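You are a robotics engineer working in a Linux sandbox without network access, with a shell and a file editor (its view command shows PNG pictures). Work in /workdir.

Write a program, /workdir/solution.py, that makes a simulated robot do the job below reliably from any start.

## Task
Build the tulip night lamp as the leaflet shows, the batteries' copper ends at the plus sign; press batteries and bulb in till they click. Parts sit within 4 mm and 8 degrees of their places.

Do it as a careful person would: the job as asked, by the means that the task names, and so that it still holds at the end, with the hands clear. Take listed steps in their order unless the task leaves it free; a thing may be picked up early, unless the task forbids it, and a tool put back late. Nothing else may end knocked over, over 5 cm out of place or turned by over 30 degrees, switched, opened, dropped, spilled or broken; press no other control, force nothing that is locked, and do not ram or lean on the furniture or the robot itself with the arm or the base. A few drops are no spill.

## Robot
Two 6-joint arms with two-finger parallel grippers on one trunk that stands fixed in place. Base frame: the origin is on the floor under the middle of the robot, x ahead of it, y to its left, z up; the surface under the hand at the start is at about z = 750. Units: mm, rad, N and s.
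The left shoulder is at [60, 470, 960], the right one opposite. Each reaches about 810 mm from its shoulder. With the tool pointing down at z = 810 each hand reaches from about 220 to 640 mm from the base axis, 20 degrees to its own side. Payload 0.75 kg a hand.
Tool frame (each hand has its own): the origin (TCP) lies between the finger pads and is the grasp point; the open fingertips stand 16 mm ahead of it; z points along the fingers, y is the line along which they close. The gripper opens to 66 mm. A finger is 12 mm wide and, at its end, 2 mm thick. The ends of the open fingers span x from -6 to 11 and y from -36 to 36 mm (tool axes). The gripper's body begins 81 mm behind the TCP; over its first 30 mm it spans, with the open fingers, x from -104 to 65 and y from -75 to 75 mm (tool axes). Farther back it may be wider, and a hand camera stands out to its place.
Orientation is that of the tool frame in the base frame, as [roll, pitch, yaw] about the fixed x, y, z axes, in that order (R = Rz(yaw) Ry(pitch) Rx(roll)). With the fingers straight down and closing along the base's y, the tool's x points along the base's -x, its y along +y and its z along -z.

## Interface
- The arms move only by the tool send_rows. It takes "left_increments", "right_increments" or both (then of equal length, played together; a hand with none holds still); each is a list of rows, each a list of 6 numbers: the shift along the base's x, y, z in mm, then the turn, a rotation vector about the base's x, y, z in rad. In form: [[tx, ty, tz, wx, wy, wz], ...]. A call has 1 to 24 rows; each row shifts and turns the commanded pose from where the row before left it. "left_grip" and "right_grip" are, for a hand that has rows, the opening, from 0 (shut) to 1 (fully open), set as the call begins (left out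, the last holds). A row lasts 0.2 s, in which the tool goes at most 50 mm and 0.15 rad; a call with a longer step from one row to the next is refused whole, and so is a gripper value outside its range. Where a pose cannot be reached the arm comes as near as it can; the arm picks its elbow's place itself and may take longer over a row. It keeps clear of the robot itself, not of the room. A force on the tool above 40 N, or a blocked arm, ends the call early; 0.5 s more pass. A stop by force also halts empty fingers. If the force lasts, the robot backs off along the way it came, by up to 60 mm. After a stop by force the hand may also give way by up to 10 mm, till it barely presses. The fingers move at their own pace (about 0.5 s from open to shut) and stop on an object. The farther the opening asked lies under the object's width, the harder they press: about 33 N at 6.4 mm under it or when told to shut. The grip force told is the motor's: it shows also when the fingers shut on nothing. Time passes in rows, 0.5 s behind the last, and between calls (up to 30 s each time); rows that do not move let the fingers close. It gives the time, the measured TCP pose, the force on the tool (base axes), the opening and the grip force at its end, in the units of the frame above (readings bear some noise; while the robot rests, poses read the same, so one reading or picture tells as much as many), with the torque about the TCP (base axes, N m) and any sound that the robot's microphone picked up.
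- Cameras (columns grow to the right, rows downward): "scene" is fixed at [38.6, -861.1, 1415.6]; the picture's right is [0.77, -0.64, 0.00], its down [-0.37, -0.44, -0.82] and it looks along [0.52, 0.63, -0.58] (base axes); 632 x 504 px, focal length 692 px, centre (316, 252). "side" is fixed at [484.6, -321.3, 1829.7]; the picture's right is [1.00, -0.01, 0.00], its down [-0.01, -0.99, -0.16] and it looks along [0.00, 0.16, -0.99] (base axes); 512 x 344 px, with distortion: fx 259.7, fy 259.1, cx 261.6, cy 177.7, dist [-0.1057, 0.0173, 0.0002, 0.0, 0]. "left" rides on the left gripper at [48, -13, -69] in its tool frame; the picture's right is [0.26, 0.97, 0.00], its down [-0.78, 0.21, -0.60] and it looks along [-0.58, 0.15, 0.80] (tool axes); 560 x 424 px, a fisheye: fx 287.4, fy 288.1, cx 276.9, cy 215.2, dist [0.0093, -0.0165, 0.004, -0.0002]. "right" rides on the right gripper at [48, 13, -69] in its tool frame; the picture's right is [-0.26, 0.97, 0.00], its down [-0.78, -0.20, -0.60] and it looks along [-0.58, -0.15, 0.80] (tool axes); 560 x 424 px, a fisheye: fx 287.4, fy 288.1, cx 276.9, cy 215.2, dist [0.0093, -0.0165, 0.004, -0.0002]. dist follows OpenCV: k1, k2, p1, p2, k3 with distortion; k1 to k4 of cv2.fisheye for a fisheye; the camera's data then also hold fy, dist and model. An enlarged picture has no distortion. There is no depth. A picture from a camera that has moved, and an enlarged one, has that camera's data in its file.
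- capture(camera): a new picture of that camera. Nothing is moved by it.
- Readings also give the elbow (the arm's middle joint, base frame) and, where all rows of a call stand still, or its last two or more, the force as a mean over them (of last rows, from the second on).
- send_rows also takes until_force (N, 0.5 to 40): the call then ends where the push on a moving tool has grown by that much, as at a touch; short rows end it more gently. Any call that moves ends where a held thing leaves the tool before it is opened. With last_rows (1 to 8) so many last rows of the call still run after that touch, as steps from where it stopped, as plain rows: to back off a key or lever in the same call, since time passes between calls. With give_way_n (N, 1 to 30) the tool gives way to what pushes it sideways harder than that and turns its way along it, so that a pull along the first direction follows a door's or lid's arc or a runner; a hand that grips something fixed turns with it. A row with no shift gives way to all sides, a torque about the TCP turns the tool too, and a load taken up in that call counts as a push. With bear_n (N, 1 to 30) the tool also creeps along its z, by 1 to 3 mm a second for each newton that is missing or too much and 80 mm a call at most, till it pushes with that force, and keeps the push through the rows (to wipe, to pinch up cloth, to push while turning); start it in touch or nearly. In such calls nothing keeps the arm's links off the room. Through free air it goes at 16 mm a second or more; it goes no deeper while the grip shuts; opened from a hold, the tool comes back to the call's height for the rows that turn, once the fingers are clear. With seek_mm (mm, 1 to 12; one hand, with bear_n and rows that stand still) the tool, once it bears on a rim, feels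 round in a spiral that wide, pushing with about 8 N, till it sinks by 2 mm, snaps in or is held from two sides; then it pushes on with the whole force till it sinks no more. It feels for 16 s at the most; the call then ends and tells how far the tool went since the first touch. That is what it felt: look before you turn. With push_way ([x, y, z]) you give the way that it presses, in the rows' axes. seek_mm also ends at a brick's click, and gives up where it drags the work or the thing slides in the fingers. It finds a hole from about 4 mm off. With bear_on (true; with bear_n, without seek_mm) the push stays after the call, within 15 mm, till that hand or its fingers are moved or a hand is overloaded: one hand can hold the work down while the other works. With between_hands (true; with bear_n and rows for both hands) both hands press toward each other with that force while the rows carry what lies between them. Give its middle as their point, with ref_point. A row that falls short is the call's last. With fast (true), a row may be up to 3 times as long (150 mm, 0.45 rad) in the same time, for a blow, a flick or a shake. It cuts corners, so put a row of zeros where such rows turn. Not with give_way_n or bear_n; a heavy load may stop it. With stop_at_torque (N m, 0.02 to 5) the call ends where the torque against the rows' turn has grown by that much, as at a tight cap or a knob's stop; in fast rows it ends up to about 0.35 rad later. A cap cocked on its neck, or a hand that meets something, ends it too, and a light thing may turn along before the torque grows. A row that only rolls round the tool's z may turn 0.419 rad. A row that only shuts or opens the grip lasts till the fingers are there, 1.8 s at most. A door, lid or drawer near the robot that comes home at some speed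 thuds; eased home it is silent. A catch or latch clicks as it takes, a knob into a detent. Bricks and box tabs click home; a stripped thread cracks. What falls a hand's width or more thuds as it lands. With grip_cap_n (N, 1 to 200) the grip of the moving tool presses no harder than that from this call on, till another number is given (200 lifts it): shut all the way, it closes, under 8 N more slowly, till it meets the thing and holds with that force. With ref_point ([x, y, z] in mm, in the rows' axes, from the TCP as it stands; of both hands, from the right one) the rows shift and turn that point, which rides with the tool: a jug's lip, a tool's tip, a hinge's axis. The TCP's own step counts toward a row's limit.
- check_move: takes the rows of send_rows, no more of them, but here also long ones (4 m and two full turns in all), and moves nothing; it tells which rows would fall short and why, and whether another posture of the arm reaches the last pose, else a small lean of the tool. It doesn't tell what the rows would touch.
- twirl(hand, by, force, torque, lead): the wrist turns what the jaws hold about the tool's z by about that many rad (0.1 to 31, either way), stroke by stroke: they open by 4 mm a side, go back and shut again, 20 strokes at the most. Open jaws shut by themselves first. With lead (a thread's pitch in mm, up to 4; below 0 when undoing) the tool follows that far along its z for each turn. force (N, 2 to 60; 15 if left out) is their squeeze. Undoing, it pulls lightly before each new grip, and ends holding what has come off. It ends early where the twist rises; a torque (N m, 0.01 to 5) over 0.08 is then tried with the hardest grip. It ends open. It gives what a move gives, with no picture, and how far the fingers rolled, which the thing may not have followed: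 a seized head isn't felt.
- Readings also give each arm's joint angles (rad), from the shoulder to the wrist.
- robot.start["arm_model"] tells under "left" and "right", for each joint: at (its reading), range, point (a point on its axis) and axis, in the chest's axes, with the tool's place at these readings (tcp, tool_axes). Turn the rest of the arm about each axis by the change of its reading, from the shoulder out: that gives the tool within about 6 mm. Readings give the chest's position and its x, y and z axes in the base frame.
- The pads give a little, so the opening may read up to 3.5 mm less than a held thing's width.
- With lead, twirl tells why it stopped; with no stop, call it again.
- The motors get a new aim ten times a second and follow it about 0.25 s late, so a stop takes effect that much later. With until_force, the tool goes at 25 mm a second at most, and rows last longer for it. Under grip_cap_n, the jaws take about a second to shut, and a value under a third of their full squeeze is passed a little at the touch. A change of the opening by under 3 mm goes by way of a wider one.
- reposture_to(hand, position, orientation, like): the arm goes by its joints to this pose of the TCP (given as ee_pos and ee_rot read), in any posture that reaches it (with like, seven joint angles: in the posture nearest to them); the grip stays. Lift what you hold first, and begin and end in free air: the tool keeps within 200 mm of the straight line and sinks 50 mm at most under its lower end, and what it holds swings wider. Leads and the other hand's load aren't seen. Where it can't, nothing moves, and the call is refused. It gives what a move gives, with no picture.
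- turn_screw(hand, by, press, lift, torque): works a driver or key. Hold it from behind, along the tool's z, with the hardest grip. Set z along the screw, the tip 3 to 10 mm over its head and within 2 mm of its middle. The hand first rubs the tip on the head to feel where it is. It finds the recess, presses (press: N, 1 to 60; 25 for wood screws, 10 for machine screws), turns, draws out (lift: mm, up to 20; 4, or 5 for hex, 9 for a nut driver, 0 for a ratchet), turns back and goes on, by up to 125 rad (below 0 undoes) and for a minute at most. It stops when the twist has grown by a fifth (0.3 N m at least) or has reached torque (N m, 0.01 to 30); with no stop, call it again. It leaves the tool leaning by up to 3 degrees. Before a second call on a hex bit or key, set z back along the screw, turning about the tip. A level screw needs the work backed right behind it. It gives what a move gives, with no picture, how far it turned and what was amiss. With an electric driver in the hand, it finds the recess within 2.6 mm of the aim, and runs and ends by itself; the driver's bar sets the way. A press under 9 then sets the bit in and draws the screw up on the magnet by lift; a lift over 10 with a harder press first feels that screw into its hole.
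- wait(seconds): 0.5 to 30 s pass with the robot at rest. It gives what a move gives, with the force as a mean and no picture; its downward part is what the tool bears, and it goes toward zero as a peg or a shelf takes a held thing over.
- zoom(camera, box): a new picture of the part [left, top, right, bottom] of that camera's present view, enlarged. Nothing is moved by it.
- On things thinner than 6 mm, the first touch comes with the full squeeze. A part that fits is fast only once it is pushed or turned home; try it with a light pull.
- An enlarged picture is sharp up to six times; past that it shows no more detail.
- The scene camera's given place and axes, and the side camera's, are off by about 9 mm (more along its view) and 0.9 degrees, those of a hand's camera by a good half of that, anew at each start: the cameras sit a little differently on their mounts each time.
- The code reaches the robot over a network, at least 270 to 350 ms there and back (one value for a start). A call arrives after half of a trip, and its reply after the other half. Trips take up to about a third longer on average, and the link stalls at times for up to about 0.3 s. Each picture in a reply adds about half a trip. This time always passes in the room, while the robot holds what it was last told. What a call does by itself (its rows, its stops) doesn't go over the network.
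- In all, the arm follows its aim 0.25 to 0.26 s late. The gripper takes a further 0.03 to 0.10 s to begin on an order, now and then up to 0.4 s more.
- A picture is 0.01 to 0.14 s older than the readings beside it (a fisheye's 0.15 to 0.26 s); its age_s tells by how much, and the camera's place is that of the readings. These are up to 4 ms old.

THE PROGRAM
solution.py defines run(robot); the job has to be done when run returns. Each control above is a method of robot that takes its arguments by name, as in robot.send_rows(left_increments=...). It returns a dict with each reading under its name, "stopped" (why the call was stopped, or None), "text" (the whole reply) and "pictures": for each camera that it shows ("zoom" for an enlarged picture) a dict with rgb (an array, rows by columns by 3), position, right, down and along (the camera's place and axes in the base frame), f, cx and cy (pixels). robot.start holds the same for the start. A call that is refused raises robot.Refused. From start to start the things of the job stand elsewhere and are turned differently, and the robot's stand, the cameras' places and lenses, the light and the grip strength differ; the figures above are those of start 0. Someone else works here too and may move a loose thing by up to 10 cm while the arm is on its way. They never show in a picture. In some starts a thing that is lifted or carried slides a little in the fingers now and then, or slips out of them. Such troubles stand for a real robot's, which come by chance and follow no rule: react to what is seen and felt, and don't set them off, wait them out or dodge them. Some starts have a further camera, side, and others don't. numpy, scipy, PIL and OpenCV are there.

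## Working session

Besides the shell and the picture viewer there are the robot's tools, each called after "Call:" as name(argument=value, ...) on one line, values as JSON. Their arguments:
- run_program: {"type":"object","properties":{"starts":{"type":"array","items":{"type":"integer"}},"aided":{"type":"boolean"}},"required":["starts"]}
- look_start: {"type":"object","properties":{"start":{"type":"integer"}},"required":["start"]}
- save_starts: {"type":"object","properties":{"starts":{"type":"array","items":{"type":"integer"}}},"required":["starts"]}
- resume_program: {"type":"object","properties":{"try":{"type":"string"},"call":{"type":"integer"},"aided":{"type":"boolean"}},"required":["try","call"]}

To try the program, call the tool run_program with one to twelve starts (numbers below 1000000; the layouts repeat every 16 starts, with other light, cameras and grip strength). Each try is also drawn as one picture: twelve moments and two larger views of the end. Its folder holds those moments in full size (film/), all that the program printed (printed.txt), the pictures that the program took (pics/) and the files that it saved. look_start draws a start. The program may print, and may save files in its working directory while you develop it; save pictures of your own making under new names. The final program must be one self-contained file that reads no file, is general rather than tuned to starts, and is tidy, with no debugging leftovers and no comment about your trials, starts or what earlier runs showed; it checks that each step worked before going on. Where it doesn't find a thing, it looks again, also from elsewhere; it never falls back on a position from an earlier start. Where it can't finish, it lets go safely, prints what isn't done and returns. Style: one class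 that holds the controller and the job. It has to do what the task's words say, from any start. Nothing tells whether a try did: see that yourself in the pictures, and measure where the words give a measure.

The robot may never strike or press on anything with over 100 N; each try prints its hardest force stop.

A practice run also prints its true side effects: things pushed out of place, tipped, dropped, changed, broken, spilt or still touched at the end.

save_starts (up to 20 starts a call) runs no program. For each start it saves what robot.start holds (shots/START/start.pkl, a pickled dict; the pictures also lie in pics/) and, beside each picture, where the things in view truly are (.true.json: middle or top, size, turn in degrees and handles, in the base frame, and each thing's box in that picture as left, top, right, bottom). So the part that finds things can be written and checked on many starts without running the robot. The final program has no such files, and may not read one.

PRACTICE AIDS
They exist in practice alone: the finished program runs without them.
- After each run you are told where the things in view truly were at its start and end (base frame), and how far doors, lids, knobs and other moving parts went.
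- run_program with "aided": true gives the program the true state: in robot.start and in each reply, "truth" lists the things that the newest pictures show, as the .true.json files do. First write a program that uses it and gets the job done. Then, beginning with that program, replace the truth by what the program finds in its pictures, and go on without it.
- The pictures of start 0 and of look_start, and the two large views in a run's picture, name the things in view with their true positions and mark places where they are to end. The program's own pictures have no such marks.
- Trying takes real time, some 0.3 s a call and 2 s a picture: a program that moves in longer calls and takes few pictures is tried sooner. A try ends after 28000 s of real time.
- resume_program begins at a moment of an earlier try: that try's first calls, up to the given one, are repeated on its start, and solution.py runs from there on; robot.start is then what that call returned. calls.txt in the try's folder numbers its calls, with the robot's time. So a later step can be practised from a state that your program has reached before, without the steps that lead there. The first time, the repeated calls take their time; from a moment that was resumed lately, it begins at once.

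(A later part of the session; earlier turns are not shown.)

```bash
cd /workdir && cat src/b_solid.py src/c_parts.py
```

```text
# ---------------------------------------------------------------- solids and their outlines

CELLS = 5


def piece(kind, outline, T, height=0., merges=False):
    """A polygon [(a, b, colour of the side that follows)], anticlockwise, turned or drawn along z."""
    corners = np.array([p[:2] for p in outline], float)
    low, high = corners.min(0) - 1, corners.max(0) + 1
    filled = np.zeros((((high - low) * CELLS).astype(int) + 1)[::-1], np.uint8)
    cv2.fillPoly(filled, [np.round((corners - low) * CELLS * 16).astype(np.int32)], 1, shift=4)
    if kind == 'lathe':
        centre, radius = Z * (low[1] + high[1]) / 2, np.hypot(high[0], (high[1] - low[1]) / 2)
        filled[:, :CELLS] = filled[:, CELLS:CELLS + 1] * (low[0] == -1)
    else:
        centre, radius = np.r_[low + high, height] / 2, np.linalg.norm(np.r_[high - low, height]) / 2
    outer, inner = (cv2.distanceTransform(image, cv2.DIST_L2, 5) for image in (1 - filled, filled))
    sides = np.roll(corners, -1, 0) - corners
    return Record(kind=kind, corners=corners, colours=[p[2] for p in outline], T=T, back=inv(T), height=height,
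                  merges=merges, grid=(outer - inner + filled) / CELLS, low=low, centre=apply(T, centre),
                  radius=radius, lengths=np.linalg.norm(sides, axis=1), along=unit(sides),
                  normals=unit(sides)[:, ::-1] * (1, -1))


def lathe(profile, T=np.eye(4), merges=False):
    return piece('lathe', profile, T, merges=merges)


def prism(outline, colour, height, T=np.eye(4), merges=True):
    return piece('prism', [(a, b, colour) for a, b in outline], T, height, merges)


def box(low, high, colour, merges=True):
    (x0, y0, z0), (x1, y1, z1) = np.minimum(low, high), np.maximum(low, high)
    return prism([(x0, y0), (x1, y0), (x1, y1), (x0, y1)], colour, z1 - z0, pose(p=Z * z0), merges)


def distance(part, points):
    """How far points lie outside a piece; inside it, the figure is negative."""
    x, y, z = np.moveaxis(apply(part.back, points), -1, 0)
    a, b = (np.hypot(x, y), z) if part.kind == 'lathe' else (x, y)
    a, b = (a - part.low[0]) * CELLS, (b - part.low[1]) * CELLS
    i, j = np.clip(a, 0, part.grid.shape[1] - 1), np.clip(b, 0, part.grid.shape[0] - 1)
    d = part.grid[(j + .5).astype(int), (i + .5).astype(int)]
    beyond = np.hypot(a - i, b - j) / CELLS
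    d = np.where(beyond > 0, np.hypot(d, beyond), d)
    if part.kind == 'lathe':
        return d
    over = abs(z - part.height / 2) - part.height / 2
    return np.where((d > 0) & (over > 0), np.hypot(d, over), np.maximum(d, over))


def pierced(part, points, rays, steps, among):
    """Which of the rays from the points enter a piece."""
    hit = among & (np.linalg.norm(np.cross(part.centre - points, rays), axis=1) < part.radius)
    hit[hit] = (distance(part, points[hit, None] + rays[hit, None] * steps[:, None]) < -.09).any(1)
    return hit


def spread(a, b, step):
    n = max(1, int(round(np.linalg.norm(b - a) / step)))
    return a + (b - a) * ((np.arange(n) + .5) / n)[:, None]


def turned(v, a):
    return np.stack([v[..., 0] * np.cos(a), v[..., 0] * np.sin(a), v[..., 1] + 0 * a], -1)


def lathe_edges(part, eye, step):
    """Yields points, tangents, outward directions and the inner colour of the edges facing the eye."""
    for i, (r, z) in enumerate(part.corners):
        before, after = part.colours[i - 1], part.colours[i]
        if r > 0 and (before or after):
            n = max(16, int(2 * np.pi * r / step))
            a = np.arange(n) * 2 * np.pi / n
            points, tangents = turned(part.corners[i], a), turned(X[:2], a + np.pi / 2)
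            rays = unit(eye - points)
            f0, f1 = ((turned(part.normals[k], a) * rays).sum(1) for k in (i - 1, i))
            convex = part.along[i - 1] @ part.normals[i] > 0
            crease = (f0 > .1) & (f1 > .1) & (before != after) & bool(before and after)
            for keep, way, colour in (((f0 > 0) & (f1 <= 0) & convex | crease, part.along[i - 1], before),
                                      ((f1 > 0) & (f0 <= 0) & convex, -part.along[i], after)):
                if colour:
                    yield points[keep], tangents[keep], turned(way, a)[keep], colour
        nr, nz = part.normals[i]
        cosine = (nr * r - nz * (eye[2] - z)) / (nr * np.hypot(eye[0], eye[1]) + 1e-9)
        if after and nr > .05 and abs(cosine) < 1:
            flat = spread(part.corners[i], part.corners[i] + part.along[i] * part.lengths[i], step)
            for side in (-1, 1):
                a = np.full(len(flat), np.arctan2(eye[1], eye[0]) + side * np.arccos(cosine))
                yield turned(flat, a), turned(part.along[i], a), turned(part.normals[i], a), after


def prism_edges(part, eye, step):
    facing = ((eye[:2] - part.corners) * part.normals).sum(1) > 0
    caps = ((0., eye[2] < 0, -Z), (part.height, eye[2] > part.height, Z))
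    for i, corner in enumerate(part.corners):
        a, along, out = np.r_[corner, 0], np.r_[part.along[i], 0], np.r_[part.normals[i], 0]
        lines = [(a + Z * z, a + Z * z + along * part.lengths[i], along, out if seen else normal)
                 for z, seen, normal in caps if seen != facing[i]]
        if facing[i] != facing[i - 1] and part.height > 1:
            lines.append((a, a + Z * part.height, Z, -along if facing[i] else np.r_[part.along[i - 1], 0]))
        for start, end, tangent, way in lines if part.colours[i] else ():
            points = spread(start, end, step)
            yield points, np.tile(tangent, (len(points), 1)), np.tile(way, (len(points), 1)), part.colours[i]


def outline(shape, eye, others=()):
    """The edges of a shape that can be seen from the eye, past the others [(shape, its pose)]."""
    found = []
    for part in shape.pieces:
        trace = lathe_edges if part.kind == 'lathe' else prism_edges
        for points, tangents, ways, colour in trace(part, apply(part.back, eye), shape.step):
            R = part.T[:3, :3].T
            found.append((apply(part.T, points), tangents @ R, ways @ R, np.full(len(points), colour, 'U8'),
                          np.full(len(points), part.merges)))
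    points, tangents, ways, colours, merges = (np.concatenate(column) for column in zip(*found))
    rays = unit(eye - points)
    ways = unit(np.cross(rays, tangents)) * np.sign((np.cross(rays, tangents) * ways).sum(1))[:, None]
    steps = np.geomspace(.8, 2 * shape.radius, 32)
    keep = np.ones(len(points), bool)
    for part in shape.pieces:
        keep &= ~pierced(part, points + .1 * ways, rays, steps, keep)
        if part.merges:
            keep &= ~pierced(part, points + .5 * ways, -rays, steps - .8, merges & (colours == part.colours[1]))
    for other, T in others:
        for part in other.pieces:
            keep &= ~pierced(part, apply(inv(T), points), rays @ T[:3, :3], np.geomspace(1.5, 160, 64), keep)
    return points[keep], tangents[keep], ways[keep], colours[keep]

# ---------------------------------------------------------------- the things on the table

ROUND = 36
PLUS = (35.3, 2.6, 10.7)
DECK_HOLES = [rot(Z * a) @ X * 20.1 for a in np.radians([90, 210, 330])]


def solid(pieces, step=2., doubt=1., turns=1, sign=None, rests=(), marks=()):
    """A shape, and what tells it in a picture.

    step spaces the points of its outline and doubt lowers their weight in a fit. It looks the same after
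    each of so many turns about z. sign is the colour, radius and place of its most telling patch, rests are
    the ways it can lie on the table, each with the number of headings to try, and marks are coloured points
    that show its heading.
    """
    hull = []
    for part in pieces:
        a, b = part.corners.T
        if part.kind == 'lathe':
            hull += [apply(part.T @ turn, np.c_[a, 0 * a, b]) for turn in spins(12)]
        else:
            hull += [apply(part.T, np.c_[a, b, 0 * a + z]) for z in (0, part.height)]
    hull = np.vstack(hull)
    hull = hull[ConvexHull(hull).vertices]
    middle = (hull.min(0) + hull.max(0)) / 2
    return Record(pieces=pieces, step=step, doubt=doubt, turns=turns, sign=sign, rests=rests, marks=marks, hull=hull,
                  middle=middle, radius=np.linalg.norm(hull - middle, axis=1).max())


def standing(height, headings):
    return pose(p=Z * height), headings


def lying(height, rise):
    return pose(frame([np.cos(rise), 0, np.sin(rise)], Z), Z * height), 24


def foot_shape():
    pieces = [lathe([(0, 0, None), (63.5, 0, None), (66, 2.5, 'wood'), (66, 40.8, 'wood'), (64, 43, 'wood'),
                     (58.9, 43, 'wood'), (56.9, 41.4, 'wood'), (56.9, 30, None), (52.5, 30, None),
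                     (52.5, 10.7, None), (0, 10.7, None)])]
    for y in (-21, 21):
        pieces.append(box((-26.1, y - 3.9, 10.7), (26.1, y + 3.9, 12.2), 'black'))
        for end in (-1, 1):
            pieces.append(box((26.1 * end, y - 7.2, 10.7), (28.9 * end, y + 7.2, 23.4), 'black'))
            pieces += [box((17.3 * end, y + 7.8 * side, 10.7), (22.7 * end, y + 9.9 * side, 20.9), 'black')
                       for side in (-1, 1)]
    arm = np.array([(5.4, -2), (5.4, 2), (2, 2)])
    plus = np.vstack([arm @ rot(Z * k * np.pi / 2)[:2, :2].T for k in range(4)]) + PLUS[:2]
    strips = [(x, y, 12.2) for x in (-12, -4, 4, 12) for y in (-21, 21)]
    return solid(pieces + [prism(plus, 'red', .2, pose(p=Z * 10.7))], sign=('wood', 60, Z * 30),
                 rests=[standing(0, 1)], marks=[('black', strips), ('red', [PLUS] * 8)])


def board_shape():
    pegs = [box((x - 3, y - 1.5, 8), (x + 3, y + 1.5, 14), None) for x in (-90, -50, -15, 25) for y in (-41, -60)]
    pieces = [box((-120, -85, 0), (120, 85, 8), 'wood', False), box((-87, 29, 8), (87, 53, 28), 'wood'),
              box((73, -62, 8), (97, -38, 22), 'wood'), box((67, -10, 8), (83, 6, 16), None)]
    return solid(pieces + pegs, 4., sign=('wood', 95, Z * 8), rests=[standing(0, 24)])


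def leaflet_shape():
    slope = pose(frame([-.84, 0, .55], -Y))
    hem = piece('prism', [(-140, 0, 'white'), (140, 0, 'white'), (140, 120, None), (-140, 120, 'white')], slope, .5)
    return solid([hem, prism([(2, 0), (243, 0), (243, 352), (232, 352)], None, 280, pose(rot(X * np.pi / 2), Y * 140))], 6.)


def deck_shape():
    body = lathe([(2.2, 0, None), (56.1, 0, 'green'), (56.1, 4, 'green'), (27.8, 4, 'green'), (27.8, 24, 'green'),
                  (27, 24, None), (26, 24, None), (26, 17, None), (14, 17, None), (14, 24, None), (13, 24, 'green'),
                  (7.2, 24, 'gold'), (4.5, 24, 'green'), (2.2, 20.7, 'hole')])
    bush = [(2.2, 17, None), (6, 17, None), (6, 24, None), (4.3, 24, 'green'), (2.2, 20.7, 'hole')]
    return solid([body] + [lathe(bush, pose(p=hole)) for hole in DECK_HOLES], turns=3, sign=('green', 50, Z * 10),
                 rests=[standing(4, 1)], marks=[('hole', [hole + Z * 21.5 for hole in DECK_HOLES])])


def battery_shape():
    return solid([lathe([(0, -25, 'teal'), (6.7, -25, 'teal'), (7.05, -24.6, 'teal'), (7.05, 9.1, 'copper'),
                         (7.05, 23.2, 'copper'), (6.7, 23.6, 'copper'), (0, 23.6, None)])],
                 1., turns=ROUND, sign=('teal', 10, Z * -8), rests=[lying(10, 0)])


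def bulb_shape():
    return solid([lathe([(0, 0, 'gold'), (.9, 0, 'gold'), (2.05, 2, 'gold'), (2.05, 14.1, 'white'),
                         (6.45, 14.1, 'white'), (6.45, 25.9, 'white'), (5.9, 25.9, 'cream'), (8, 31.5, 'cream'),
                         (8, 40.4, 'cream'), (5, 45.2, 'cream'), (0, 45.2, None)])],
                 1., turns=ROUND, sign=('cream', 8, Z * 35), rests=[lying(8, .09)])


def tulip_shape():
    head = [(3.9, 75), (8.8, 80), (11.3, 85), (12.4, 91), (11.2, 97), (9.8, 102), (8.2, 105)]
    return solid([lathe([(0, 0, 'stem'), (1.95, 0, 'stem'), (1.95, 69, 'stem')] + [(r, z, 'pink') for r, z in head]
                        + [(0, 105, None)])],
                 1., 4., ROUND, sign=('pink', 13, Z * 91), rests=[standing(7, 1), lying(4, .11)])


def dome_shape():
    crown = [(55.5 * np.cos(a), 85.5 + 55.5 * np.sin(a), 'any') for a in np.linspace(0, 1.08, 6)]
    return solid([lathe([(0, 0, None), (55.5, 0, 'any')] + crown + [(15, 138.9, None), (0, 138.9, None)]),
                  lathe([(0, 139, 'wood'), (15, 139, 'wood'), (15, 142.7, 'wood'), (7.9, 142.7, 'wood'),
                         (7.9, 165.1, 'wood'), (5.8, 168, 'wood'), (0, 168, None)])],
                 turns=ROUND, sign=('wood', 13, Z * 150), rests=[standing(4, 1)])


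def ring_shape():
    a = np.arange(16) * np.pi / 8
    loops = [prism(np.c_[x + 10.65 * np.cos(a), 9 + 7.5 * np.sin(a)], 'pink', 12.05,
                   pose(rot(X * np.pi / 2), Y * -11.65)) for x in (-11.8, 11.8)]
    tube = lathe([(8.75, 0, 'pink'), (13.55, 0, 'pink'), (13.55, 14, 'pink'), (8.75, 14, 'pink')], merges=True)
    return solid([tube] + loops, 1., sign=('pink', 20, (0, -8, 10)), rests=[standing(4, 24)])


SHAPES = {'foot': foot_shape(), 'board': board_shape(), 'deck': deck_shape(), 'battery': battery_shape(),
          'bulb': bulb_shape(), 'tulip': tulip_shape(), 'dome': dome_shape(), 'ring': ring_shape(),
          'leaflet': leaflet_shape(), 'stand': solid([box((-300, -560, 0), (190, 560, 835), None)]),
          'unseen': solid([box((620, -500, 0), (900, 500, 1150), None)])}
```

```bash
cd /workdir && cat src/d_vision.py src/e_reach.py
```

```text
# ---------------------------------------------------------------- pictures


def ramp(x, zero, one):
    return np.clip((x - zero) / (one - zero), 0, 1)


def band(x, a, b, c, d):
    return ramp(x, a, b) * ramp(x, d, c)


COLOURS = {
    'wood': lambda h, s, v: band(h, 14, 22, 42, 52) * ramp(s, .22, .36) * ramp(v, .08, .16),
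    'black': lambda h, s, v: ramp(s, .42, .25) * ramp(v, .5, .35),
    'red': lambda h, s, v: band(h, -20, -10, 8, 16) * ramp(s, .45, .6) * ramp(v, .12, .2),
    'green': lambda h, s, v: band(h, 75, 90, 130, 145) * ramp(s, .2, .32) * ramp(v, .05, .1),
    'stem': lambda h, s, v: band(h, 112, 128, 165, 178) * ramp(s, .2, .35) * ramp(v, .04, .09),
    'hole': lambda h, s, v: 1 - v,
    'teal': lambda h, s, v: band(h, 162, 174, 198, 210) * ramp(s, .22, .38) * ramp(v, .06, .12),
    'copper': lambda h, s, v: band(h, 0, 8, 23, 29) * ramp(s, .42, .58) * ramp(v, .12, .22),
    'pink': lambda h, s, v: band(h, -48, -38, -14, -4) * ramp(s, .18, .3) * ramp(v, .1, .2),
    'gold': lambda h, s, v: band(h, 28, 36, 62, 75) * ramp(s, .22, .4) * ramp(v, .12, .22),
    'cream': lambda h, s, v: band(h, 36, 43, 65, 85) * band(s, .05, .12, .4, .55) * ramp(v, .25, .42),
    'white': lambda h, s, v: ramp(s, .2, .1) * ramp(v, .25, .42),
    'any': lambda h, s, v: .6 + 0 * v,
}


def member(colour, rgb):
    """How well each pixel fits a colour's name, from 0 to 1."""
    h, s, v = cv2.split(cv2.cvtColor(rgb.astype(np.float32) / 255, cv2.COLOR_RGB2HSV))
    return COLOURS[colour](np.where(h > 270, h - 360, h), s, v).astype(np.float32)


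def colour_gains(rgb):
    """The gains that take the cast out of a camera's greys."""
    pixels = cv2.GaussianBlur(rgb.astype(np.float32), (0, 0), 2).reshape(-1, 3)
    greys = pixels[(np.ptp(pixels, axis=1) < .2 * pixels.max(1)) & (pixels.max(1) > 25)]
    return np.median(greys.mean(1, keepdims=True) / greys, 0) * np.float32([1, 1.01, .99])


def tint(view, colour, blur):
    """Where a view shows a colour, blurred by so many pixels."""
    key = colour, round(max(.6, blur), 1)
    if key not in view.tints:
        view.tints[key] = cv2.GaussianBlur(member(colour, view.tone) * (1 - view.mask), (0, 0), key[1])
    return view.tints[key]


def lens_of(picture):
    return Record(f=np.array([picture['f'], picture.get('fy', picture['f'])]),
                  centre=np.array([picture['cx'], picture['cy']]),
                  k=np.array(picture['dist']) if picture.get('model') == 'fisheye' else None)


def camera_of(picture):
    u, _, vt = np.linalg.svd(np.array([picture[axis] for axis in ('right', 'down', 'along')]).T)
    return pose(u @ vt, picture['position'])


def bend(k, t):
    return t * (1 + t ** 2 * (k[0] + t ** 2 * (k[1] + t ** 2 * (k[2] + t ** 2 * k[3]))))


def project(lens, points):
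    """Pixels of points given in the camera's axes."""
    flat, depth = points[..., :2], points[..., 2:]
    if lens.k is None:
        return flat / np.maximum(depth, 1e-3) * lens.f + lens.centre
    r = np.linalg.norm(flat, axis=-1, keepdims=True) + 1e-9
    return flat / r * bend(lens.k, np.arctan2(r, depth)) * lens.f + lens.centre


def pixels_of(view, points):
    return project(view.lens, apply(inv(view.T), points))


def rays_of(view, pixels):
    """Directions of sight, in the base frame."""
    flat = (np.asarray(pixels, float) - view.lens.centre) / view.lens.f
    r = np.linalg.norm(flat, axis=-1, keepdims=True) + 1e-9
    t = np.arctan(r) if view.lens.k is None else r - (bend(view.lens.k, r) - r)
    return np.concatenate([flat / r * np.sin(t), np.cos(t)], -1) @ view.T[:3, :3].T


def on_level(view, pixels, z):
    rays = rays_of(view, pixels)
    return view.T[:3, 3] + rays * (z - view.T[2, 3]) / np.minimum(rays[..., 2:], -1e-3)


def sample(image, pixels, outside=None):
    at = np.asarray(pixels, np.float32)
    border = dict(borderMode=cv2.BORDER_REPLICATE) if outside is None else dict(borderValue=outside)
    return cv2.remap(image, at[..., 0], at[..., 1], cv2.INTER_LINEAR, **border)


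def covered(view, pixels):
    """Whether pixels lie outside the picture or behind the fingers."""
    return sample(view.mask, pixels, 1.) > .3


# ---------------------------------------------------------------- fitting a shape to pictures

FINEST = .7
FEWEST = 12


def find_edges(view, shape, T, reach, others):
    """For each point of the shape's outline, the likeliest edge within reach pixels across it."""
    seen = inv(view.T) @ T
    points, tangents, ways, colours = outline(shape, inv(seen)[:3, 3], [(s, inv(T) @ P) for s, P in others])
    pixels = project(view.lens, apply(seen, points))
    keep = ~covered(view, pixels[None])[0] if len(points) else np.zeros(0, bool)
    if keep.sum() < 8:
        return None
    points, tangents, ways, colours, pixels = (a[keep] for a in (points, tangents, ways, colours, pixels))
    across = unit(project(view.lens, apply(seen, points + .05 * tangents)) - pixels)[:, ::-1] * (1, -1)
    across *= np.sign(((project(view.lens, apply(seen, points + .05 * ways)) - pixels) * across).sum(1))[:, None]
    offsets = np.arange(-int(2 * reach) - 7, int(2 * reach) + 8) / 2
    tone = sample(view.tone, pixels[:, None] + across[:, None] * offsets[None, :, None])
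    fits = np.zeros(tone.shape[:2], np.float32)
    for colour in set(colours):
        fits[colours == colour] = member(colour, tone[colours == colour])
    slope = np.linalg.norm(tone[:, 7:-3] - tone[:, 3:-7], axis=2)
    worth = (slope / (slope + 12) * fits[:, :-10] * (1 - .7 * fits[:, 10:]))[:, 1:-1]
    worth *= (slope[:, 1:-1] >= slope[:, :-2]) & (slope[:, 1:-1] > slope[:, 2:])
    offsets = offsets[6:-6]
    best, row = np.argmax(worth * np.exp(-.7 * (offsets / reach) ** 2), 1), np.arange(len(points))
    a, b, c = (slope[row, best + i] for i in range(3))
    offset = offsets[best] + np.clip(.25 * (a - c) / np.minimum(a - 2 * b + c, -1e-6), -.25, .25)
    return Record(points=points, across=across, colours=colours, worth=worth[row, best],
                  targets=pixels + across * offset[:, None])


def misfit(view, edges, T):
    """The edges' distances from the outline, and how these change with the shape's pose."""
    seen = inv(view.T) @ T
    pixels = project(view.lens, apply(seen, edges.points))
    moved = project(view.lens, apply(seen, edges.points + .01 * np.eye(3)[:, None]))
    G = ((moved - pixels) * edges.across).sum(2).T / .01
    return ((edges.targets - pixels) * edges.across).sum(1), np.hstack([G, np.cross(edges.points, G)])


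def coarser(view, point, grain):
    """The view with pixels no finer than grain mm at the point; its own grain is told."""
    own = np.linalg.norm(point - view.T[:3, 3]) / view.lens.f[0]
    k = min(1., own / grain)
    tone, mask = (cv2.resize(image, None, fx=k, fy=k, interpolation=cv2.INTER_AREA)
                  for image in (view.tone, view.mask))
    lens = Record(f=view.lens.f * k, centre=(view.lens.centre + .5) * k - .5, k=view.lens.k)
    return Record(lens=lens, T=view.T, tone=tone, mask=mask, tints={}, grain=own / k)


def fit(views, shape, T, error, spreads, around=None, others=(), play=0.):
    """The shape's pose that best explains the edges in the views, from a pose T that is up to error mm off.

    The pose is drawn toward the pose around, which is trusted to the six spreads along and about its own
    axes. Each camera may be off sideways by play, and along its view by some more.
    """
    around = T if around is None else around
    trust = np.diag(1 / np.asarray(spreads, float) ** 2)
    slips = [np.zeros(3) for _ in views]
    for reach in [error, *np.geomspace(error, FINEST, 2 + int(1.6 * np.log(error / FINEST))), FINEST]:
        scaled = [coarser(view, T[:3, 3], reach / 4) for view in views]
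        found = [find_edges(view, shape, shifted(T, slip), max(2.5, reach / view.grain), others)
                 for view, slip in zip(scaled, slips)]
        for width in (2.5, 1.5, 1.):
            off = inv(around) @ T
            B = np.kron(np.eye(2), off[:3, :3])
            seen, pull, parts = np.zeros((6, 6)), -B.T @ trust @ untwist(off), {}
            for i, (view, edges) in enumerate(zip(scaled, found)):
                if edges is None:
                    continue
                r, J = misfit(view, edges, shifted(T, slips[i]))
                edges.good = (abs(r) < max(1.3, .45 / view.grain)) & (edges.worth > .07)
                w = np.minimum(3 * edges.worth, 1) / (1 + (r / width) ** 2) ** 2 / shape.doubt
                H, b = J.T @ (J * w[:, None]), J.T @ (w * (r + J[:, :3] @ T[:3, :3].T @ slips[i]))
                if play:
                    sight = apply(inv(T), view.T[:3, 3])
                    loose = play ** 2 * np.eye(3) + .008 ** 2 * np.outer(sight, sight)
                    gain = np.linalg.inv(H[:3, :3] + np.linalg.inv(loose))
                    parts[i] = gain @ b[:3], gain @ H[:3]
                    H, b = H - H[:, :3] @ parts[i][1], b - H[:, :3] @ parts[i][0]
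                seen, pull = seen + H, pull + b
            step = np.linalg.solve(seen + B.T @ trust @ B, pull)
            for i, (start, rate) in parts.items():
                slips[i] = T[:3, :3] @ (start - rate @ step)
            T = T @ twist(step)
    good = np.concatenate([edges.good for edges in found if edges] + [np.zeros(FEWEST)])
    return Record(T=T, share=good.mean(), seen=seen, edges=found, slips=slips, scaled=scaled)


def likeness(view, shape, poses, width):
    """How well the shape's colours fill its outline, for many poses that look much alike."""
    seen = inv(view.T) @ np.asarray(poses)
    points, _, ways, colours = outline(shape, inv(seen[len(seen) // 2])[:3, 3])
    pick = slice(None, None, max(1, len(points) // 120))
    points, ways, colours = points[pick], ways[pick], colours[pick]
    total = np.zeros(len(seen))
    for colour, sign in product(set(colours) - {'any'}, (1, -1)):
        at = (points - sign * width * ways)[colours == colour]
        pixels = project(view.lens, np.einsum('kij,nj->kni', seen[:, :3, :3], at) + seen[:, None, :3, 3])
        total += sign * sample(tint(view, colour, width / 2 / view.grain), pixels, 0.).sum(1)
    return total / max(1, len(points))


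def search(view, shape, starts, error, count=1):
    """The few poses, each within error mm of one of the starts, at which the shape's colours match best."""
    middle = apply(starts[0], shape.middle)
    axes = frame(middle - view.T[:3, 3])
    while True:
        steps, scaled, found = np.linspace(-error, error, 11), coarser(view, middle, error / 16), []
        shifts = np.array(list(product(steps, steps, steps[2::3]))) @ axes.T
        for T in starts:
            poses = np.tile(T, (len(shifts), 1, 1))
            poses[:, :3, 3] += shifts
            scores = likeness(scaled, shape, poses, min(error / 4, 2.5 * shape.step))
            found.append((scores.max(), poses[scores.argmax()]))
        starts, error = [T for _, T in sorted(found, key=lambda item: -item[0])[:count]], error / 3
        if error < 3:
            return starts


def turn_to_marks(view, shape, T):
    """The pose turned about its axis so that the shape's marks lie on their colours."""
    poses = T @ np.array(spins(120 // shape.turns, 2 * np.pi / shape.turns))
    scaled, total = coarser(view, T[:3, 3], .5), 0
    for colour, points in shape.marks:
        pixels = pixels_of(scaled, np.array([apply(P, points) for P in poses]))
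        total += sample(tint(scaled, colour, 1.5 / scaled.grain), pixels, 0.).sum(1)
    return poses[np.argmax(total)]


def patches(views, colour, radius, level):
    """Places at a level where the views agree on a patch of that colour and about that size, best first."""
    cell = max(2.5, radius / 8)
    xs, ys = np.arange(170, 700, cell), np.arange(-780, 480, cell)
    grid = np.stack(np.broadcast_arrays(xs[:, None], ys[None], level), -1)
    total, weight = 0, .3
    for view in views:
        pixels = pixels_of(view, grid)
        total += sample(tint(view, colour, 1), pixels, 0.)
        weight += 1 - sample(view.mask, pixels, 1.)
    inside, around = (cv2.GaussianBlur(total / weight, (0, 0), k * radius / cell) for k in (.6, 1.5))
    score = inside - around
    peaks = np.argwhere((score > .05) & (score == cv2.dilate(score, np.ones((int(2 * radius / cell),) * 2))))
    return [grid[i, j] for i, j in sorted(peaks, key=lambda peak: -score[tuple(peak)])]


def recognise(views, shape, starts, error, others, spreads, play=0.):
    """The best fit of a shape from any of the starts; its heading is then set by its marks."""
    starts = search(views[0], shape, starts, error, 3)
    best = max((fit(views, shape, T, 5, spreads, others=others, play=play) for T in starts), key=lambda r: r.share)
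    if shape.marks:
        best = fit(views, shape, turn_to_marks(views[0], shape, best.T), 2, spreads, others=others, play=play)
    return best


def detect(views, shape, others, tries):
    """Fits of a shape at the likeliest patches of its colour that the others do not explain, best first."""
    colour, radius, patch = shape.sign
    found = []
    for rest, headings in shape.rests:
        offset, left = apply(rest, patch), tries
        for place in patches(views, colour, radius, TABLE + offset[2]):
            clear = [view for view in views if sees(view, place, others)]
            if clear and left:
                clear = sorted(clear, key=lambda view: np.linalg.norm(view.T[:3, 3] - place))[:3]
                starts = [pose(p=place) @ turn @ shifted(rest, -offset) for turn in spins(headings)]
                found.append(recognise(clear, shape, starts, 6 + radius / 3, others, [8, 8, 8, .07, .07, .15], 1.5))
                left -= 1
    return sorted(found, key=lambda result: -result.share)


def sees(view, point, others):
    """Whether a point lies in the view, with none of the others in front of it."""
    line = np.linspace(point, view.T[:3, 3], 150)
    return not (covered(view, pixels_of(view, point[None, None])).any()
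                or any(distance(part, apply(inv(T), line)).min() < 1 for shape, T in others for part in shape.pieces))

# ---------------------------------------------------------------- the gripper and the room around it

OPEN = 66.
FINGER = [np.array([(x, y, z) for z, across, through in sections for x in across for y in through], float)
          for sections in ([(16, (-5, 10), (0, 2.5)), (-32, (-21, 20), (5.5, 24)), (-54, (-26, 22), (8, 25))],
                           [(-34, (0, 22), (5.5, 24)), (-42, (0, 28), (6, 25)), (-50, (0, 28), (7, 25)),
                            (-66, (-24, 21), (8, 25))])]


def blend(points, count):
    """Points along all straight lines between the given ones."""
    share = np.linspace(0, 1, count)[:, None, None, None]
    return (points[:, None] * share + points[None] * (1 - share)).reshape(-1, points.shape[1])


def finger_mask(lens, mount, gap, size):
    """The pixels of a hand's camera that its fingers or its lens's rim cover."""
    mask = np.ones(size, np.uint8)
    cv2.circle(mask, tuple(int(c) for c in lens.centre), 296, 0, -1)
    for corners, side in product(FINGER, (-1, 1)):
        pixels = project(lens, apply(inv(mount), blend((corners + Y * gap / 2) * (1, side, 1), 7)))
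        cv2.fillConvexPoly(mask, cv2.convexHull(np.round(pixels).astype(np.int32)), 1)
    return cv2.dilate(mask, np.ones((5, 5), np.uint8)).astype(np.float32)


@lru_cache
def gripper(hand, gap):
    """Balls (x, y, z, radius) that fill the gripper, in the tool's axes."""
    finger = []
    for back in (1, 4, 8, 13, 20, 30, 42, 58, 76):
        inner, outer = .117 * back, min(2.2 + .47 * back, 26)
        r = (outer - inner) / 2
        row = np.linspace(max(-5.5 - .29 * back, -25) + r, min(10.5 + .22 * back, 26) - r, 5 if back < 10 else 3)
        finger += [(x, gap / 2 + inner + r, 16 - back, r) for x in row]
    body = [(x, y, -92, 14) for x in (-10, 10) for y in range(-63, 64, 21)]
    body += [(x, y, z, 19) for x, z in ((-50, -116), (-72, -119), (-89, -109)) for y in (-10, 10)]
    body += [(x, 13 if hand == 'right' else -13, z, r) for x, z, r in ((51, -80, 16), (30, -87, 10))]
    body += [(-10, 0, -120, 32), (-6, 0, -160, 38), (0, 0, -200, 42)]
    return np.vstack([finger, np.array(finger) * (1, -1, 1, 1), body])


def arm_balls(shoulder, tools, balls):
    """For each tool pose, the tool's balls and those of the forearm, in the base frame."""
    q = inverse(shoulder, tools)
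    elbows = shoulder + Rotation.from_euler('ZY', q[:, :2]).apply(UPPER_ARM)
    forearm = np.linspace(tools[:, :3, 3] - HAND * tools[:, :3, 2], elbows, 6, axis=1)[:, 1:]
    centres = np.concatenate([balls[..., :3] @ tools[:, :3, :3].swapaxes(1, 2) + tools[:, None, :3, 3], forearm], 1)
    sizes = np.c_[np.broadcast_to(balls[..., 3], (len(q), balls.shape[-2])), np.full((len(q), 5), 42)]
    return np.dstack([centres, sizes])


def room(balls, things, floor=TABLE, enough=30.):
    """Each ball's gap to the floor and the things, as far as it is not more than enough."""
    centres, sizes = balls[..., :3].reshape(-1, 3), balls[..., 3].ravel()
    gaps = np.minimum(centres[:, 2] - sizes - floor, enough)
    for thing in things:
        hull = apply(thing.T, thing.shape.hull)
        close = np.flatnonzero(np.maximum(hull.min(0) - centres, centres - hull.max(0)).max(1) < gaps + sizes)
        local = apply(inv(thing.T), centres[close])
        for part in thing.shape.pieces if len(close) else []:
            near = np.linalg.norm(local - part.centre, axis=1) - part.radius < gaps[close] + sizes[close]
            gaps[close[near]] = np.minimum(gaps[close[near]], distance(part, local[near]) - sizes[close[near]])
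    return gaps.reshape(balls.shape[:-1])


def strain(shoulder, T):
    """How awkward a tool pose is for an arm; infinite means out of reach."""
    q = inverse(shoulder, T)
    stretch = np.linalg.norm(T[..., :3, 3] - HAND * T[..., :3, 2] - shoulder, axis=-1)
    spare = np.minimum(q - LOWEST, HIGHEST - q)
    cost = ((np.maximum(0, stretch - 555) / 25) ** 2 + 2 * (np.maximum(0, 1 - spare / .35) ** 2).sum(-1)
            + .1 * q[..., 3] ** 2 + .05 * q[..., 5] ** 2)
    return np.where((stretch > 596) | (spare.min(-1) < 0), np.inf, cost)


def dead_band(shoulder, q):
    """How far each joint's aim runs ahead of it before it moves."""
    T, _, points = chain(shoulder, q)
    lever = np.hypot(*(points[3] + 80 * T[:3, 2] - shoulder)[:2])
    return np.array([3, 6 + lever / 52, 6.2, 3.8, 4, 2.6]) / 1000


def slant(shoulder, T):
    """A way down to a pose on which none of the three big joints rests: the joints' rates and the shift."""
    J = jacobian(shoulder, inverse(shoulder, T), T[:3, 3] - HAND * T[:3, 2])[:3, :3]
    levers = np.linalg.norm(J, axis=0)
    down = np.linalg.solve(J, -Z) * levers
    rates = np.where(down < -1e-6, -1, 1) * np.maximum(abs(down), .3) / levers
    return rates, J @ rates


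def sweep(shoulder, vias, step):
    """Joint angles through the vias, setting off and stopping gently, with at most step mm from one to the next."""
    path = []
    for a, b in zip(vias, vias[1:]):
        poses = [forward(shoulder, q) for q in np.linspace(a, b, 7)]
        length = 6 * max(np.linalg.norm(step_between(A, B) * [1, 1, 1, 260, 260, 260]) for A, B in zip(poses, poses[1:]))
        count = int(np.ceil(length / step)) + 2 if length > .1 else 0
        pace = np.minimum(np.minimum(np.arange(count), np.arange(count)[::-1]) + 1, 3)
        path += [a + (b - a) * share for share in np.cumsum(pace) / max(1, pace.sum())]
    return path


# ---------------------------------------------------------------- ways to hold the parts


def holds(width, point, depth, leans, openings=(12, 6), headings=(0,)):
    """Tool poses in a part's frame that pinch it at a point, so deep along the fingers.

    At a lean of 0 the fingers point down the part's axis; a positive lean lowers the camera. Each lean, in
    degrees, comes with its cost.
    """
    found = []
    for (lean, cost), (rank, opening), heading in product(leans.items(), enumerate(openings), headings):
        R = rot(Z * np.radians(heading)) @ rot(-Y * np.radians(lean)) @ DOWN
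        found.append(Record(T=pose(R, point - R @ (2.5, 0, depth)), point=point, width=width,
                            gap=min(OPEN, width + opening), cost=cost + 1.5 * rank))
    return found


def handling(ways, reach_in, entry, hover, push=0.):
    """How a part is handled.

    The fingers go reach_in mm straight down around it. It goes the last entry mm straight down into its seat
    and is carried there no lower than hover mm above it; push is the most force its click may take.
    """
    return Record(holds=ways, reach_in=reach_in, entry=entry, hover=hover, push=push)


HANDLING = {
    'battery': handling([hold for tilt, depth in ((0, 11), (15, 12), (30, 13.5), (45, 15))
                         for hold in holds(14, Z * 0, depth, {side * 90 + way * tilt: (tilt / 25) ** 2
                                                              for side in (-1, 1) for way in (-1, 1)})], 14, 14, 45, 30),
    'deck': handling(holds(55.6, Z * 16, 10, {0: .3, 12: 0, 24: .5, 36: 2}, (11,), range(0, 120, 15)), 18, 16, 40),
    'bulb': handling(holds(16, Z * 35, 12.5, {45: 1, 55: 0, 65: .2, 75: 1, 90: 1.5, 110: 1, 130: 2,
                                                  -45: 4, -60: 3, -75: 2.5, -90: 1.5, -110: 1, -130: 2}), 14, 17, 42, 30),
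    'tulip': handling(holds(24, Z * 91, 5, {0: .6, 15: .1, 25: 0, 35: .2, 45: .8, 55: 2, 70: 4}, (14, 7)), 26, 23, 62),
    'dome': handling(holds(15.8, Z * 157, 7, {0: 1, 12: .3, 22: 0, 32: .4, 42: 1.5}, (20,)), 22, 12, 120),
    'ring': handling(holds(27, np.array([0, 2.5, 8]), 12, {0: 0, 15: 0, 30: .8, -15: .4, -30: 1.5}, headings=(90, 270))
                     + holds(37, np.array([0, -5, 8]), 12, {0: 1.5, 15: 1.5, 30: 2, -15: 2, -30: 3}, headings=(0, 180)),
                     16, 28, 52),
}
```

```bash
cd /workdir && sed -n 1,330p src/f_job.py
```

```text
# ---------------------------------------------------------------- the job

ERROR_SPREADS = np.array([.012, .012, .012, .05, .05, .05, 4, 4, 4, .01, .01, .01, 5, 5, 1.5])
STOCK = {'tulip': 3, 'deck': 1, 'dome': 1, 'battery': 2, 'bulb': 1, 'ring': 1}
LOOKOUTS = {'left': (260, 70), 'right': (-520, -330, -140)}
ON_TABLE = [6, 6, 4, .01, .01, .1]
LOOSE = [6, 6, 6, .1, .1, .15]
IN_HAND = [3, 1.5, 3, .03, .1, .03]


def new_thing(kind, T):
    return Record(kind=kind, shape=SHAPES[kind], T=T)


def middle_of(thing):
    return apply(thing.T, thing.shape.middle)


def misplacement(shape, T, seat):
    """How far, in mm and degrees, a part at T is from a seat."""
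    off = inv(seat) @ T
    turn = 0 if shape.turns == ROUND else abs(wrap(yaw_of(off), 2 * np.pi / shape.turns))
    return np.linalg.norm(apply(off, shape.middle * Z) - shape.middle * Z), np.degrees(max(angle(off[:3, 2], Z), turn))


class LampBuilder:
    """Moves the arms, keeps track of the things on the table and builds the lamp."""

    def __init__(self, robot):
        self.robot = robot
        self.arms = [Record(name=hand, shoulder=SHOULDERS[hand], slack=np.zeros(6), error=np.zeros(15), load=None,
                            parked=False) for hand in ('right', 'left')]
        self.things = [new_thing('stand', np.eye(4)), new_thing('unseen', np.eye(4))]
        self.lamp, self.sightings = [], []
        self.floor = 945.
        self.random = np.random.default_rng(0)
        self.read(robot.start)
        for arm, other in zip(self.arms, self.arms[::-1]):
            picture = robot.start['pictures'][arm.name]
            arm.other, arm.lens, arm.size = other, lens_of(picture), picture['rgb'].shape[:2]
            arm.mount, arm.gains = inv(self.tool(arm)) @ camera_of(picture), colour_gains(picture['rgb'])

    # ------------------------------------------------------------ moving

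    def read(self, reply):
        self.reply = reply
        for arm in self.arms:
            arm.q, arm.gap = joints_read(arm.name, reply), reply[arm.name + '_finger_gap']

    def joints(self, arm):
        return arm.q + arm.error[:6]

    def tool(self, arm):
        return forward(arm.shoulder, self.joints(arm))

    def mount(self, arm):
        return arm.mount @ twist(arm.error[6:12])

    def send(self, arm, rows, gap=None):
        """Plays rows on one arm, and sets its opening; gives the reason if they were stopped."""
        options = {} if gap is None else {arm.name + '_grip': float(np.clip(gap / OPEN, 0, 1))}
        arm.parked = False
        for first in range(0, len(rows), 24):
            options[arm.name + '_increments'] = np.round(rows[first:first + 24], 5).tolist()
            self.read(self.robot.send_rows(**options))
            self.trace('send', arm, rows)
            if self.reply['stopped']:
                arm.slack = np.zeros(6)
                return self.reply['stopped']
        return None

    def follow(self, arm, path, gap=None):
        """Runs through joint angles; each joint's aim leads by its dead band, so that it does not stick."""
        q, rows = self.joints(arm), []
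        aim = forward(arm.shoulder, q + arm.slack)
        for goal in path:
            moves = abs(goal - q) > 1.5e-3
            arm.slack = np.where(moves, np.sign(goal - q) * dead_band(arm.shoulder, goal), arm.slack)
            q, before = np.where(moves, goal, q), aim
            aim = forward(arm.shoulder, q + arm.slack)
            row = step_between(before, aim)
            count = int(max(np.linalg.norm(row[:3]) / 48, np.linalg.norm(row[3:]) / .145)) + 1
            rows += [row / count] * count
        return self.send(arm, rows + [np.zeros(6)], gap)

    def line(self, arm, poses, step=10.):
        """Joint angles that take the tool along straight lines through the poses."""
        path = []
        for start, goal in zip(poses, poses[1:]):
            count = int(np.linalg.norm(step_between(start, goal) * [1, 1, 1, 200, 200, 200]) / step) + 1
            path += [inverse(arm.shoulder, between(start, goal, k / count)) for k in range(1, count + 1)]
        return path

    def rise(self, arm, height):
        start = self.tool(arm)
        return self.follow(arm, self.line(arm, [start, shifted(start, Z * height)]))

    def nudge(self, arm, shift):
        """Shifts the tool without turning it, which the arm does most finely."""
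        count = int(np.linalg.norm(shift) / 6) + 1
        return self.send(arm, [np.r_[shift / count, 0, 0, 0]] * count + [np.zeros(6)])

    def glide(self, arm, goal, point, within):
        """Comes down on a slant until a point that rides with the tool is where the goal puts it.

        A joint that turns back sticks at first, so a goal that has been passed is flown at anew.
        """
        rates, way = slant(arm.shoulder, goal)
        for attempt in range(9):
            now = self.tool(arm)
            shift = apply(goal, point) - apply(now, point)
            ahead = (inverse(arm.shoulder, shifted(now, shift)) - self.joints(arm))[:3] / rates
            skewed = np.linalg.norm(step_between(now, goal)[3:]) > .022 + .003 * attempt
            if np.linalg.norm(shift) < within * (1 + attempt / 8) and not skewed:
                return True
            if skewed or ahead.min() < -2 * within:
                back = max(20, min(ahead.max(), 30))
                stopped = self.follow(arm, self.line(arm, [now, shifted(goal, -back * way), shifted(goal, -9 * way)], 7))
            else:
                stopped = self.nudge(arm, shift - way * (.3 * ahead.min() if np.linalg.norm(shift) > 5 else 0))
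            if stopped:
                return False
        return np.linalg.norm(apply(goal, point) - apply(self.tool(arm), point)) < 3 * within

    def sink(self, arm, goal, point, step):
        """Goes straight down to the goal in steps; gives the height above it at which something held it up."""
        for _ in range(14):
            left = apply(goal, point) - apply(self.tool(arm), point)
            drop = -left[2] / np.ceil(max(-left[2], .1) / step)
            if drop < .7:
                break
            before = self.tool(arm)[2, 3]
            stopped = self.nudge(arm, np.r_[np.clip(left[:2], -.2 * drop, .2 * drop), -drop])
            if stopped or before - self.tool(arm)[2, 3] < .6 * drop - .5:
                break
        return apply(self.tool(arm), point)[2] - apply(goal, point)[2]

    def balls(self, arm):
        balls = gripper(arm.name, round(arm.gap))
        if arm.load is None:
            return balls
        hull = apply(arm.held, arm.load.shape.hull)
        return np.vstack([balls, np.c_[hull, np.ones(len(hull))]])

    def besides(self, *things):
        """Everything that stands on the table but these."""
        skip = things + tuple(arm.load for arm in self.arms)
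        return [thing for thing in self.things if all(thing is not other for other in skip)]

    def clearance(self, arm, tools):
        """For each tool pose, the least gap between the arm with its load and everything else."""
        own = arm_balls(arm.shoulder, tools, self.balls(arm))
        theirs = arm_balls(arm.other.shoulder, self.tool(arm.other)[None], self.balls(arm.other))[0]
        large, theirs = own[:, own[0, :, 3] > 8, None], theirs[theirs[:, 3] > 8]
        apart = np.linalg.norm(large[..., :3] - theirs[:, :3], axis=3) - large[..., 3] - theirs[:, 3]
        return np.minimum(room(own, self.besides(), self.floor).min(1), apart.min((1, 2)) - 25)

    def raised(self, arm, T, level):
        """The tool's pose lifted to a level, and drawn in as far as that takes."""
        inward = unit((arm.shoulder - T[:3, 3]) * (1, 1, 0))
        poses = np.array([shifted(T, Z * max(0, level - T[2, 3]) + inward * back) for back in range(0, 200, 10)])
        return poses[np.argmax(strain(arm.shoulder, poses) < np.inf)]

    def travel(self, arm, goal, then=(), gap=None):
        """Goes to a pose through free air, by the lowest way that keeps clear, and then along a path."""
        ends, routes = np.array([self.tool(arm), goal]), []
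        at_ends = self.clearance(arm, ends)
        for level in range(790, 1200, 25):
            vias = np.array([ends[0], self.raised(arm, ends[0], level), self.raised(arm, goal, level), goal])
            vias = np.clip(inverse(arm.shoulder, vias), LOWEST - .1, HIGHEST + .1)
            path = sweep(arm.shoulder, vias, 28 if arm.load else 40) + [vias[-1]]
            tools = np.array([forward(arm.shoulder, q) for q in path])
            away = np.linalg.norm(tools[:, None, :3, 3] - ends[:, :3, 3], axis=2)
            wanted = np.minimum(25, (at_ends - 2 + .15 * away).min(1))
            routes.append((min(0, (self.clearance(arm, tools) - wanted).min()), -level, path))
            if routes[-1][0] == 0:
                break
        return self.follow(arm, max(routes)[2] + list(then), gap)

    def fly_in(self, arm, goal, height, gap=None):
        """Travels to a height over the goal and starts down the slant toward it."""
        way = slant(arm.shoulder, goal)[1]
        poses = [shifted(goal, -24 * way + Z * max(0, height - 24)), shifted(goal, -24 * way), shifted(goal, -13 * way)]
        return self.travel(arm, poses[0], self.line(arm, poses, 14), gap)

    def park(self, arm):
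        if not arm.parked:
            self.travel(arm, pose(DOWN, (290, arm.shoulder[1] * .92, 1075)))
            arm.parked = True

    # ------------------------------------------------------------ looking

    def look(self, arm, points=None, margin=0.):
        """A view from a hand's camera: the whole of it, or enlarged on some points and a margin around them."""
        view = Record(arm=arm, q=arm.q, lens=arm.lens, T=self.tool(arm) @ self.mount(arm), tints={},
                      mask=finger_mask(arm.lens, self.mount(arm), arm.gap, arm.size))
        if points is None:
            picture = self.robot.capture(camera=arm.name)['pictures'][arm.name]
        else:
            size = np.array(arm.size[::-1])
            pixels = np.clip(pixels_of(view, points), 0, size)
            spare = arm.lens.f[0] * margin / np.linalg.norm(points.mean(0) - view.T[:3, 3])
            half = np.clip(np.ptp(pixels, axis=0).max() / 2 + spare, 46, 180)
            centre = np.clip((pixels.min(0) + pixels.max(0)) / 2, half, size - half)
            corners = [int(c) for c in np.r_[centre - half, centre + half]]
            picture = self.robot.zoom(camera=arm.name, box=corners)['pictures']['zoom']
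            view.lens = lens_of(picture)
            grid = np.stack(np.meshgrid(*(np.arange(n) for n in picture['rgb'].shape[1::-1])), -1)
            view.mask = sample(view.mask, project(arm.lens, rays_of(view, grid) @ view.T[:3, :3]), 1.)
        view.tone = cv2.GaussianBlur(picture['rgb'] * arm.gains, (0, 0), .6)
        self.trace('look', view)
        return view

    def look_at(self, arm, things, margin):
        return self.look(arm, np.vstack([apply(thing.T, thing.shape.hull) for thing in things]), margin)

    def hiding(self, thing=None):
        """The shapes that may hide a thing."""
        for arm in self.arms:
            if arm.load:
                arm.load.T = self.tool(arm) @ arm.held
        return [(other.shape, other.T) for other in self.things
                if other is not thing and other.kind not in ('stand', 'unseen', 'dome')]

    def vantages(self, arm, point, near, far, aside=0.):
        """Free postures from which the camera sees the point past the fingers, each with its strain and its ray."""
        mount, found = self.mount(arm), []
        heading = np.arctan2(*(point - arm.shoulder)[1::-1])
        ranges = [(-2.6, 2.6), (-.5, 1.), (-.4, .4), (-aside, aside), (-.4 - aside / 4, -.35), (near, far)]
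        for yaw, tilt, lean, across, down, reach in self.random.uniform(*np.transpose(ranges), (700, 6)):
            R = rot(Z * (heading + yaw)) @ rot([lean, -tilt, 0]) @ DOWN
            ray = R @ mount[:3, :3] @ unit(np.array([across, down, 1]))
            if ray[2] < -.5:
                found.append(Record(T=pose(R, point - reach * ray - R @ mount[:3, 3]), ray=ray, reach=reach))
        tools = np.array([v.T for v in found])
        for v, q, cost in zip(found, inverse(arm.shoulder, tools), strain(arm.shoulder, tools)):
            v.q, v.cost = q, cost
        return [v for v, gap in zip(found, self.clearance(arm, tools)) if gap > 20 and v.cost < 4]

    def survey(self, arm, stray=0.):
        """Whole views of the arm's side of the table, from above."""
        self.park(arm.other)
        views = []
        for y in sorted(LOOKOUTS[arm.name], key=lambda y: abs(y - self.tool(arm)[1, 3])):
            x, across, yaw = self.random.uniform(-1, 1, 3) * stray * (60, 60, .9)
            heading = .3 * np.arctan2(y - arm.shoulder[1], 240) + yaw
            self.travel(arm, pose(rot(Z * heading) @ DOWN, (310 + x, y + across, 1075)), gap=OPEN)
            views.append(self.look(arm))
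        return views

    # ------------------------------------------------------------ calibration

    def camera(self, arm, q, error):
        return forward(SHOULDERS[arm.name] + error[12:], q + error[:6]) @ arm.mount @ twist(error[6:12])

    def mismatch(self, sighting, error, T):
        return sighting.weight @ untwist(inv(self.camera(sighting.arm, sighting.q, error) @ sighting.seen) @ T)

    def adjust(self):
        """Solves for both arms' joint offsets, camera mounts and shoulders, and for the landmarks' places."""
        marks = list({id(s.mark): s.mark for s in self.sightings}.values())

        def unpack(x):
            errors = {arm.name: error for arm, error in zip(self.arms, x[:30].reshape(2, 15) * ERROR_SPREADS)}
            return errors, {id(mark): shifted(spin(yaw), (a, b, TABLE))
                            for mark, (a, b, yaw) in zip(marks, x[30:].reshape(-1, 3))}

        def residuals(x):
            errors, places = unpack(x)
            return np.concatenate([x[:30]] + [self.mismatch(s, errors[s.arm.name], places[id(s.mark)])
                                              for s in self.sightings])

        start = [arm.error / ERROR_SPREADS for arm in self.arms] + [np.r_[m.T[:2, 3], yaw_of(m.T)] for m in marks]
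        solved = least_squares(residuals, np.concatenate(start), method='lm', ftol=1e-4)
        errors, places = unpack(solved.x)
        for arm in self.arms:
            arm.error = errors[arm.name]
            arm.shoulder = SHOULDERS[arm.name] + arm.error[12:]
        for mark in marks:
            mark.T = places[id(mark)]
        return 2 * solved.cost

    def note_sighting(self, view, thing, result):
        """Adds a sighting; one that contradicts the earlier ones shows that the landmark was moved."""
        noise = np.linalg.inv(result.seen / 8 + 1e-6 * np.eye(6)) + np.diag([.4] * 3 + [.003] * 3) ** 2
        sighting = Record(arm=view.arm, q=view.q, mark=thing.mark, seen=inv(view.T) @ result.T,
                          weight=np.linalg.cholesky(np.linalg.inv(noise)).T)
        before = self.adjust() if self.sightings else 0
        self.sightings.append(sighting)
        growth = self.adjust() - before
        if growth > 60:
            sighting.mark = thing.mark = Record(T=result.T)
            self.adjust()
        thing.T = thing.mark.T
        self.trace('sighting', growth)

    def sensitivity(self, arm, q, T):
        """How a sighting of a landmark at T changes with each of the arm's errors and with the landmark's place."""
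        sighting = Record(arm=arm, q=q, seen=inv(self.camera(arm, q, arm.error)) @ T, weight=np.diag([2.] * 3 + [200.] * 3))
        return np.array([self.mismatch(sighting, arm.error + d * ERROR_SPREADS * 1e-3, T) * 1e3 for d in np.eye(15)[:12]]
                        + [sighting.weight[i] * size for i, size in ((0, 100), (1, 100), (5, 1))]).T

    def landmark(self, arm, kind, views):
        """Finds a large thing in an arm's views, before the arm is calibrated."""
        for attempt in range(1, 4):
            found = [(result, view) for view in views for result in detect([view], SHAPES[kind], [], 2)]
            self.trace('landmark', kind, found)
            result, view = max(found, key=lambda pair: pair[0].share, default=(None, None))
            if result and result.share > .6:
                thing = new_thing(kind, result.T)
                thing.mark = Record(T=result.T)
                self.note_sighting(view, thing, result)
                return thing
            views = self.survey(arm, attempt / 3)
        raise RuntimeError(f'the {kind} was not found')

    def calibrate(self, arm, thing, count):
        """Looks at a landmark from the postures that tell most about the arm's errors."""
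        for _ in range(count + 4):
            rates = [self.sensitivity(arm, s.q, s.mark.T) for s in self.sightings if s.arm is arm]
            doubt = np.linalg.inv(np.eye(15) + sum(J.T @ J for J in rates))
            options = [v for v in self.vantages(arm, thing.T[:3, 3], 230, 450, .5)
                       if thing.T[0, 3] + v.ray[0] * 90 / v.ray[2] > 270]
            for v in options:
                J = self.sensitivity(arm, v.q - arm.error[:6], thing.T)
                v.spread = J @ doubt @ J.T
                v.worth = np.linalg.slogdet(np.eye(6) + v.spread)[1] - .6 * abs(v.q - self.joints(arm)).max()
            if not options:
                return
```

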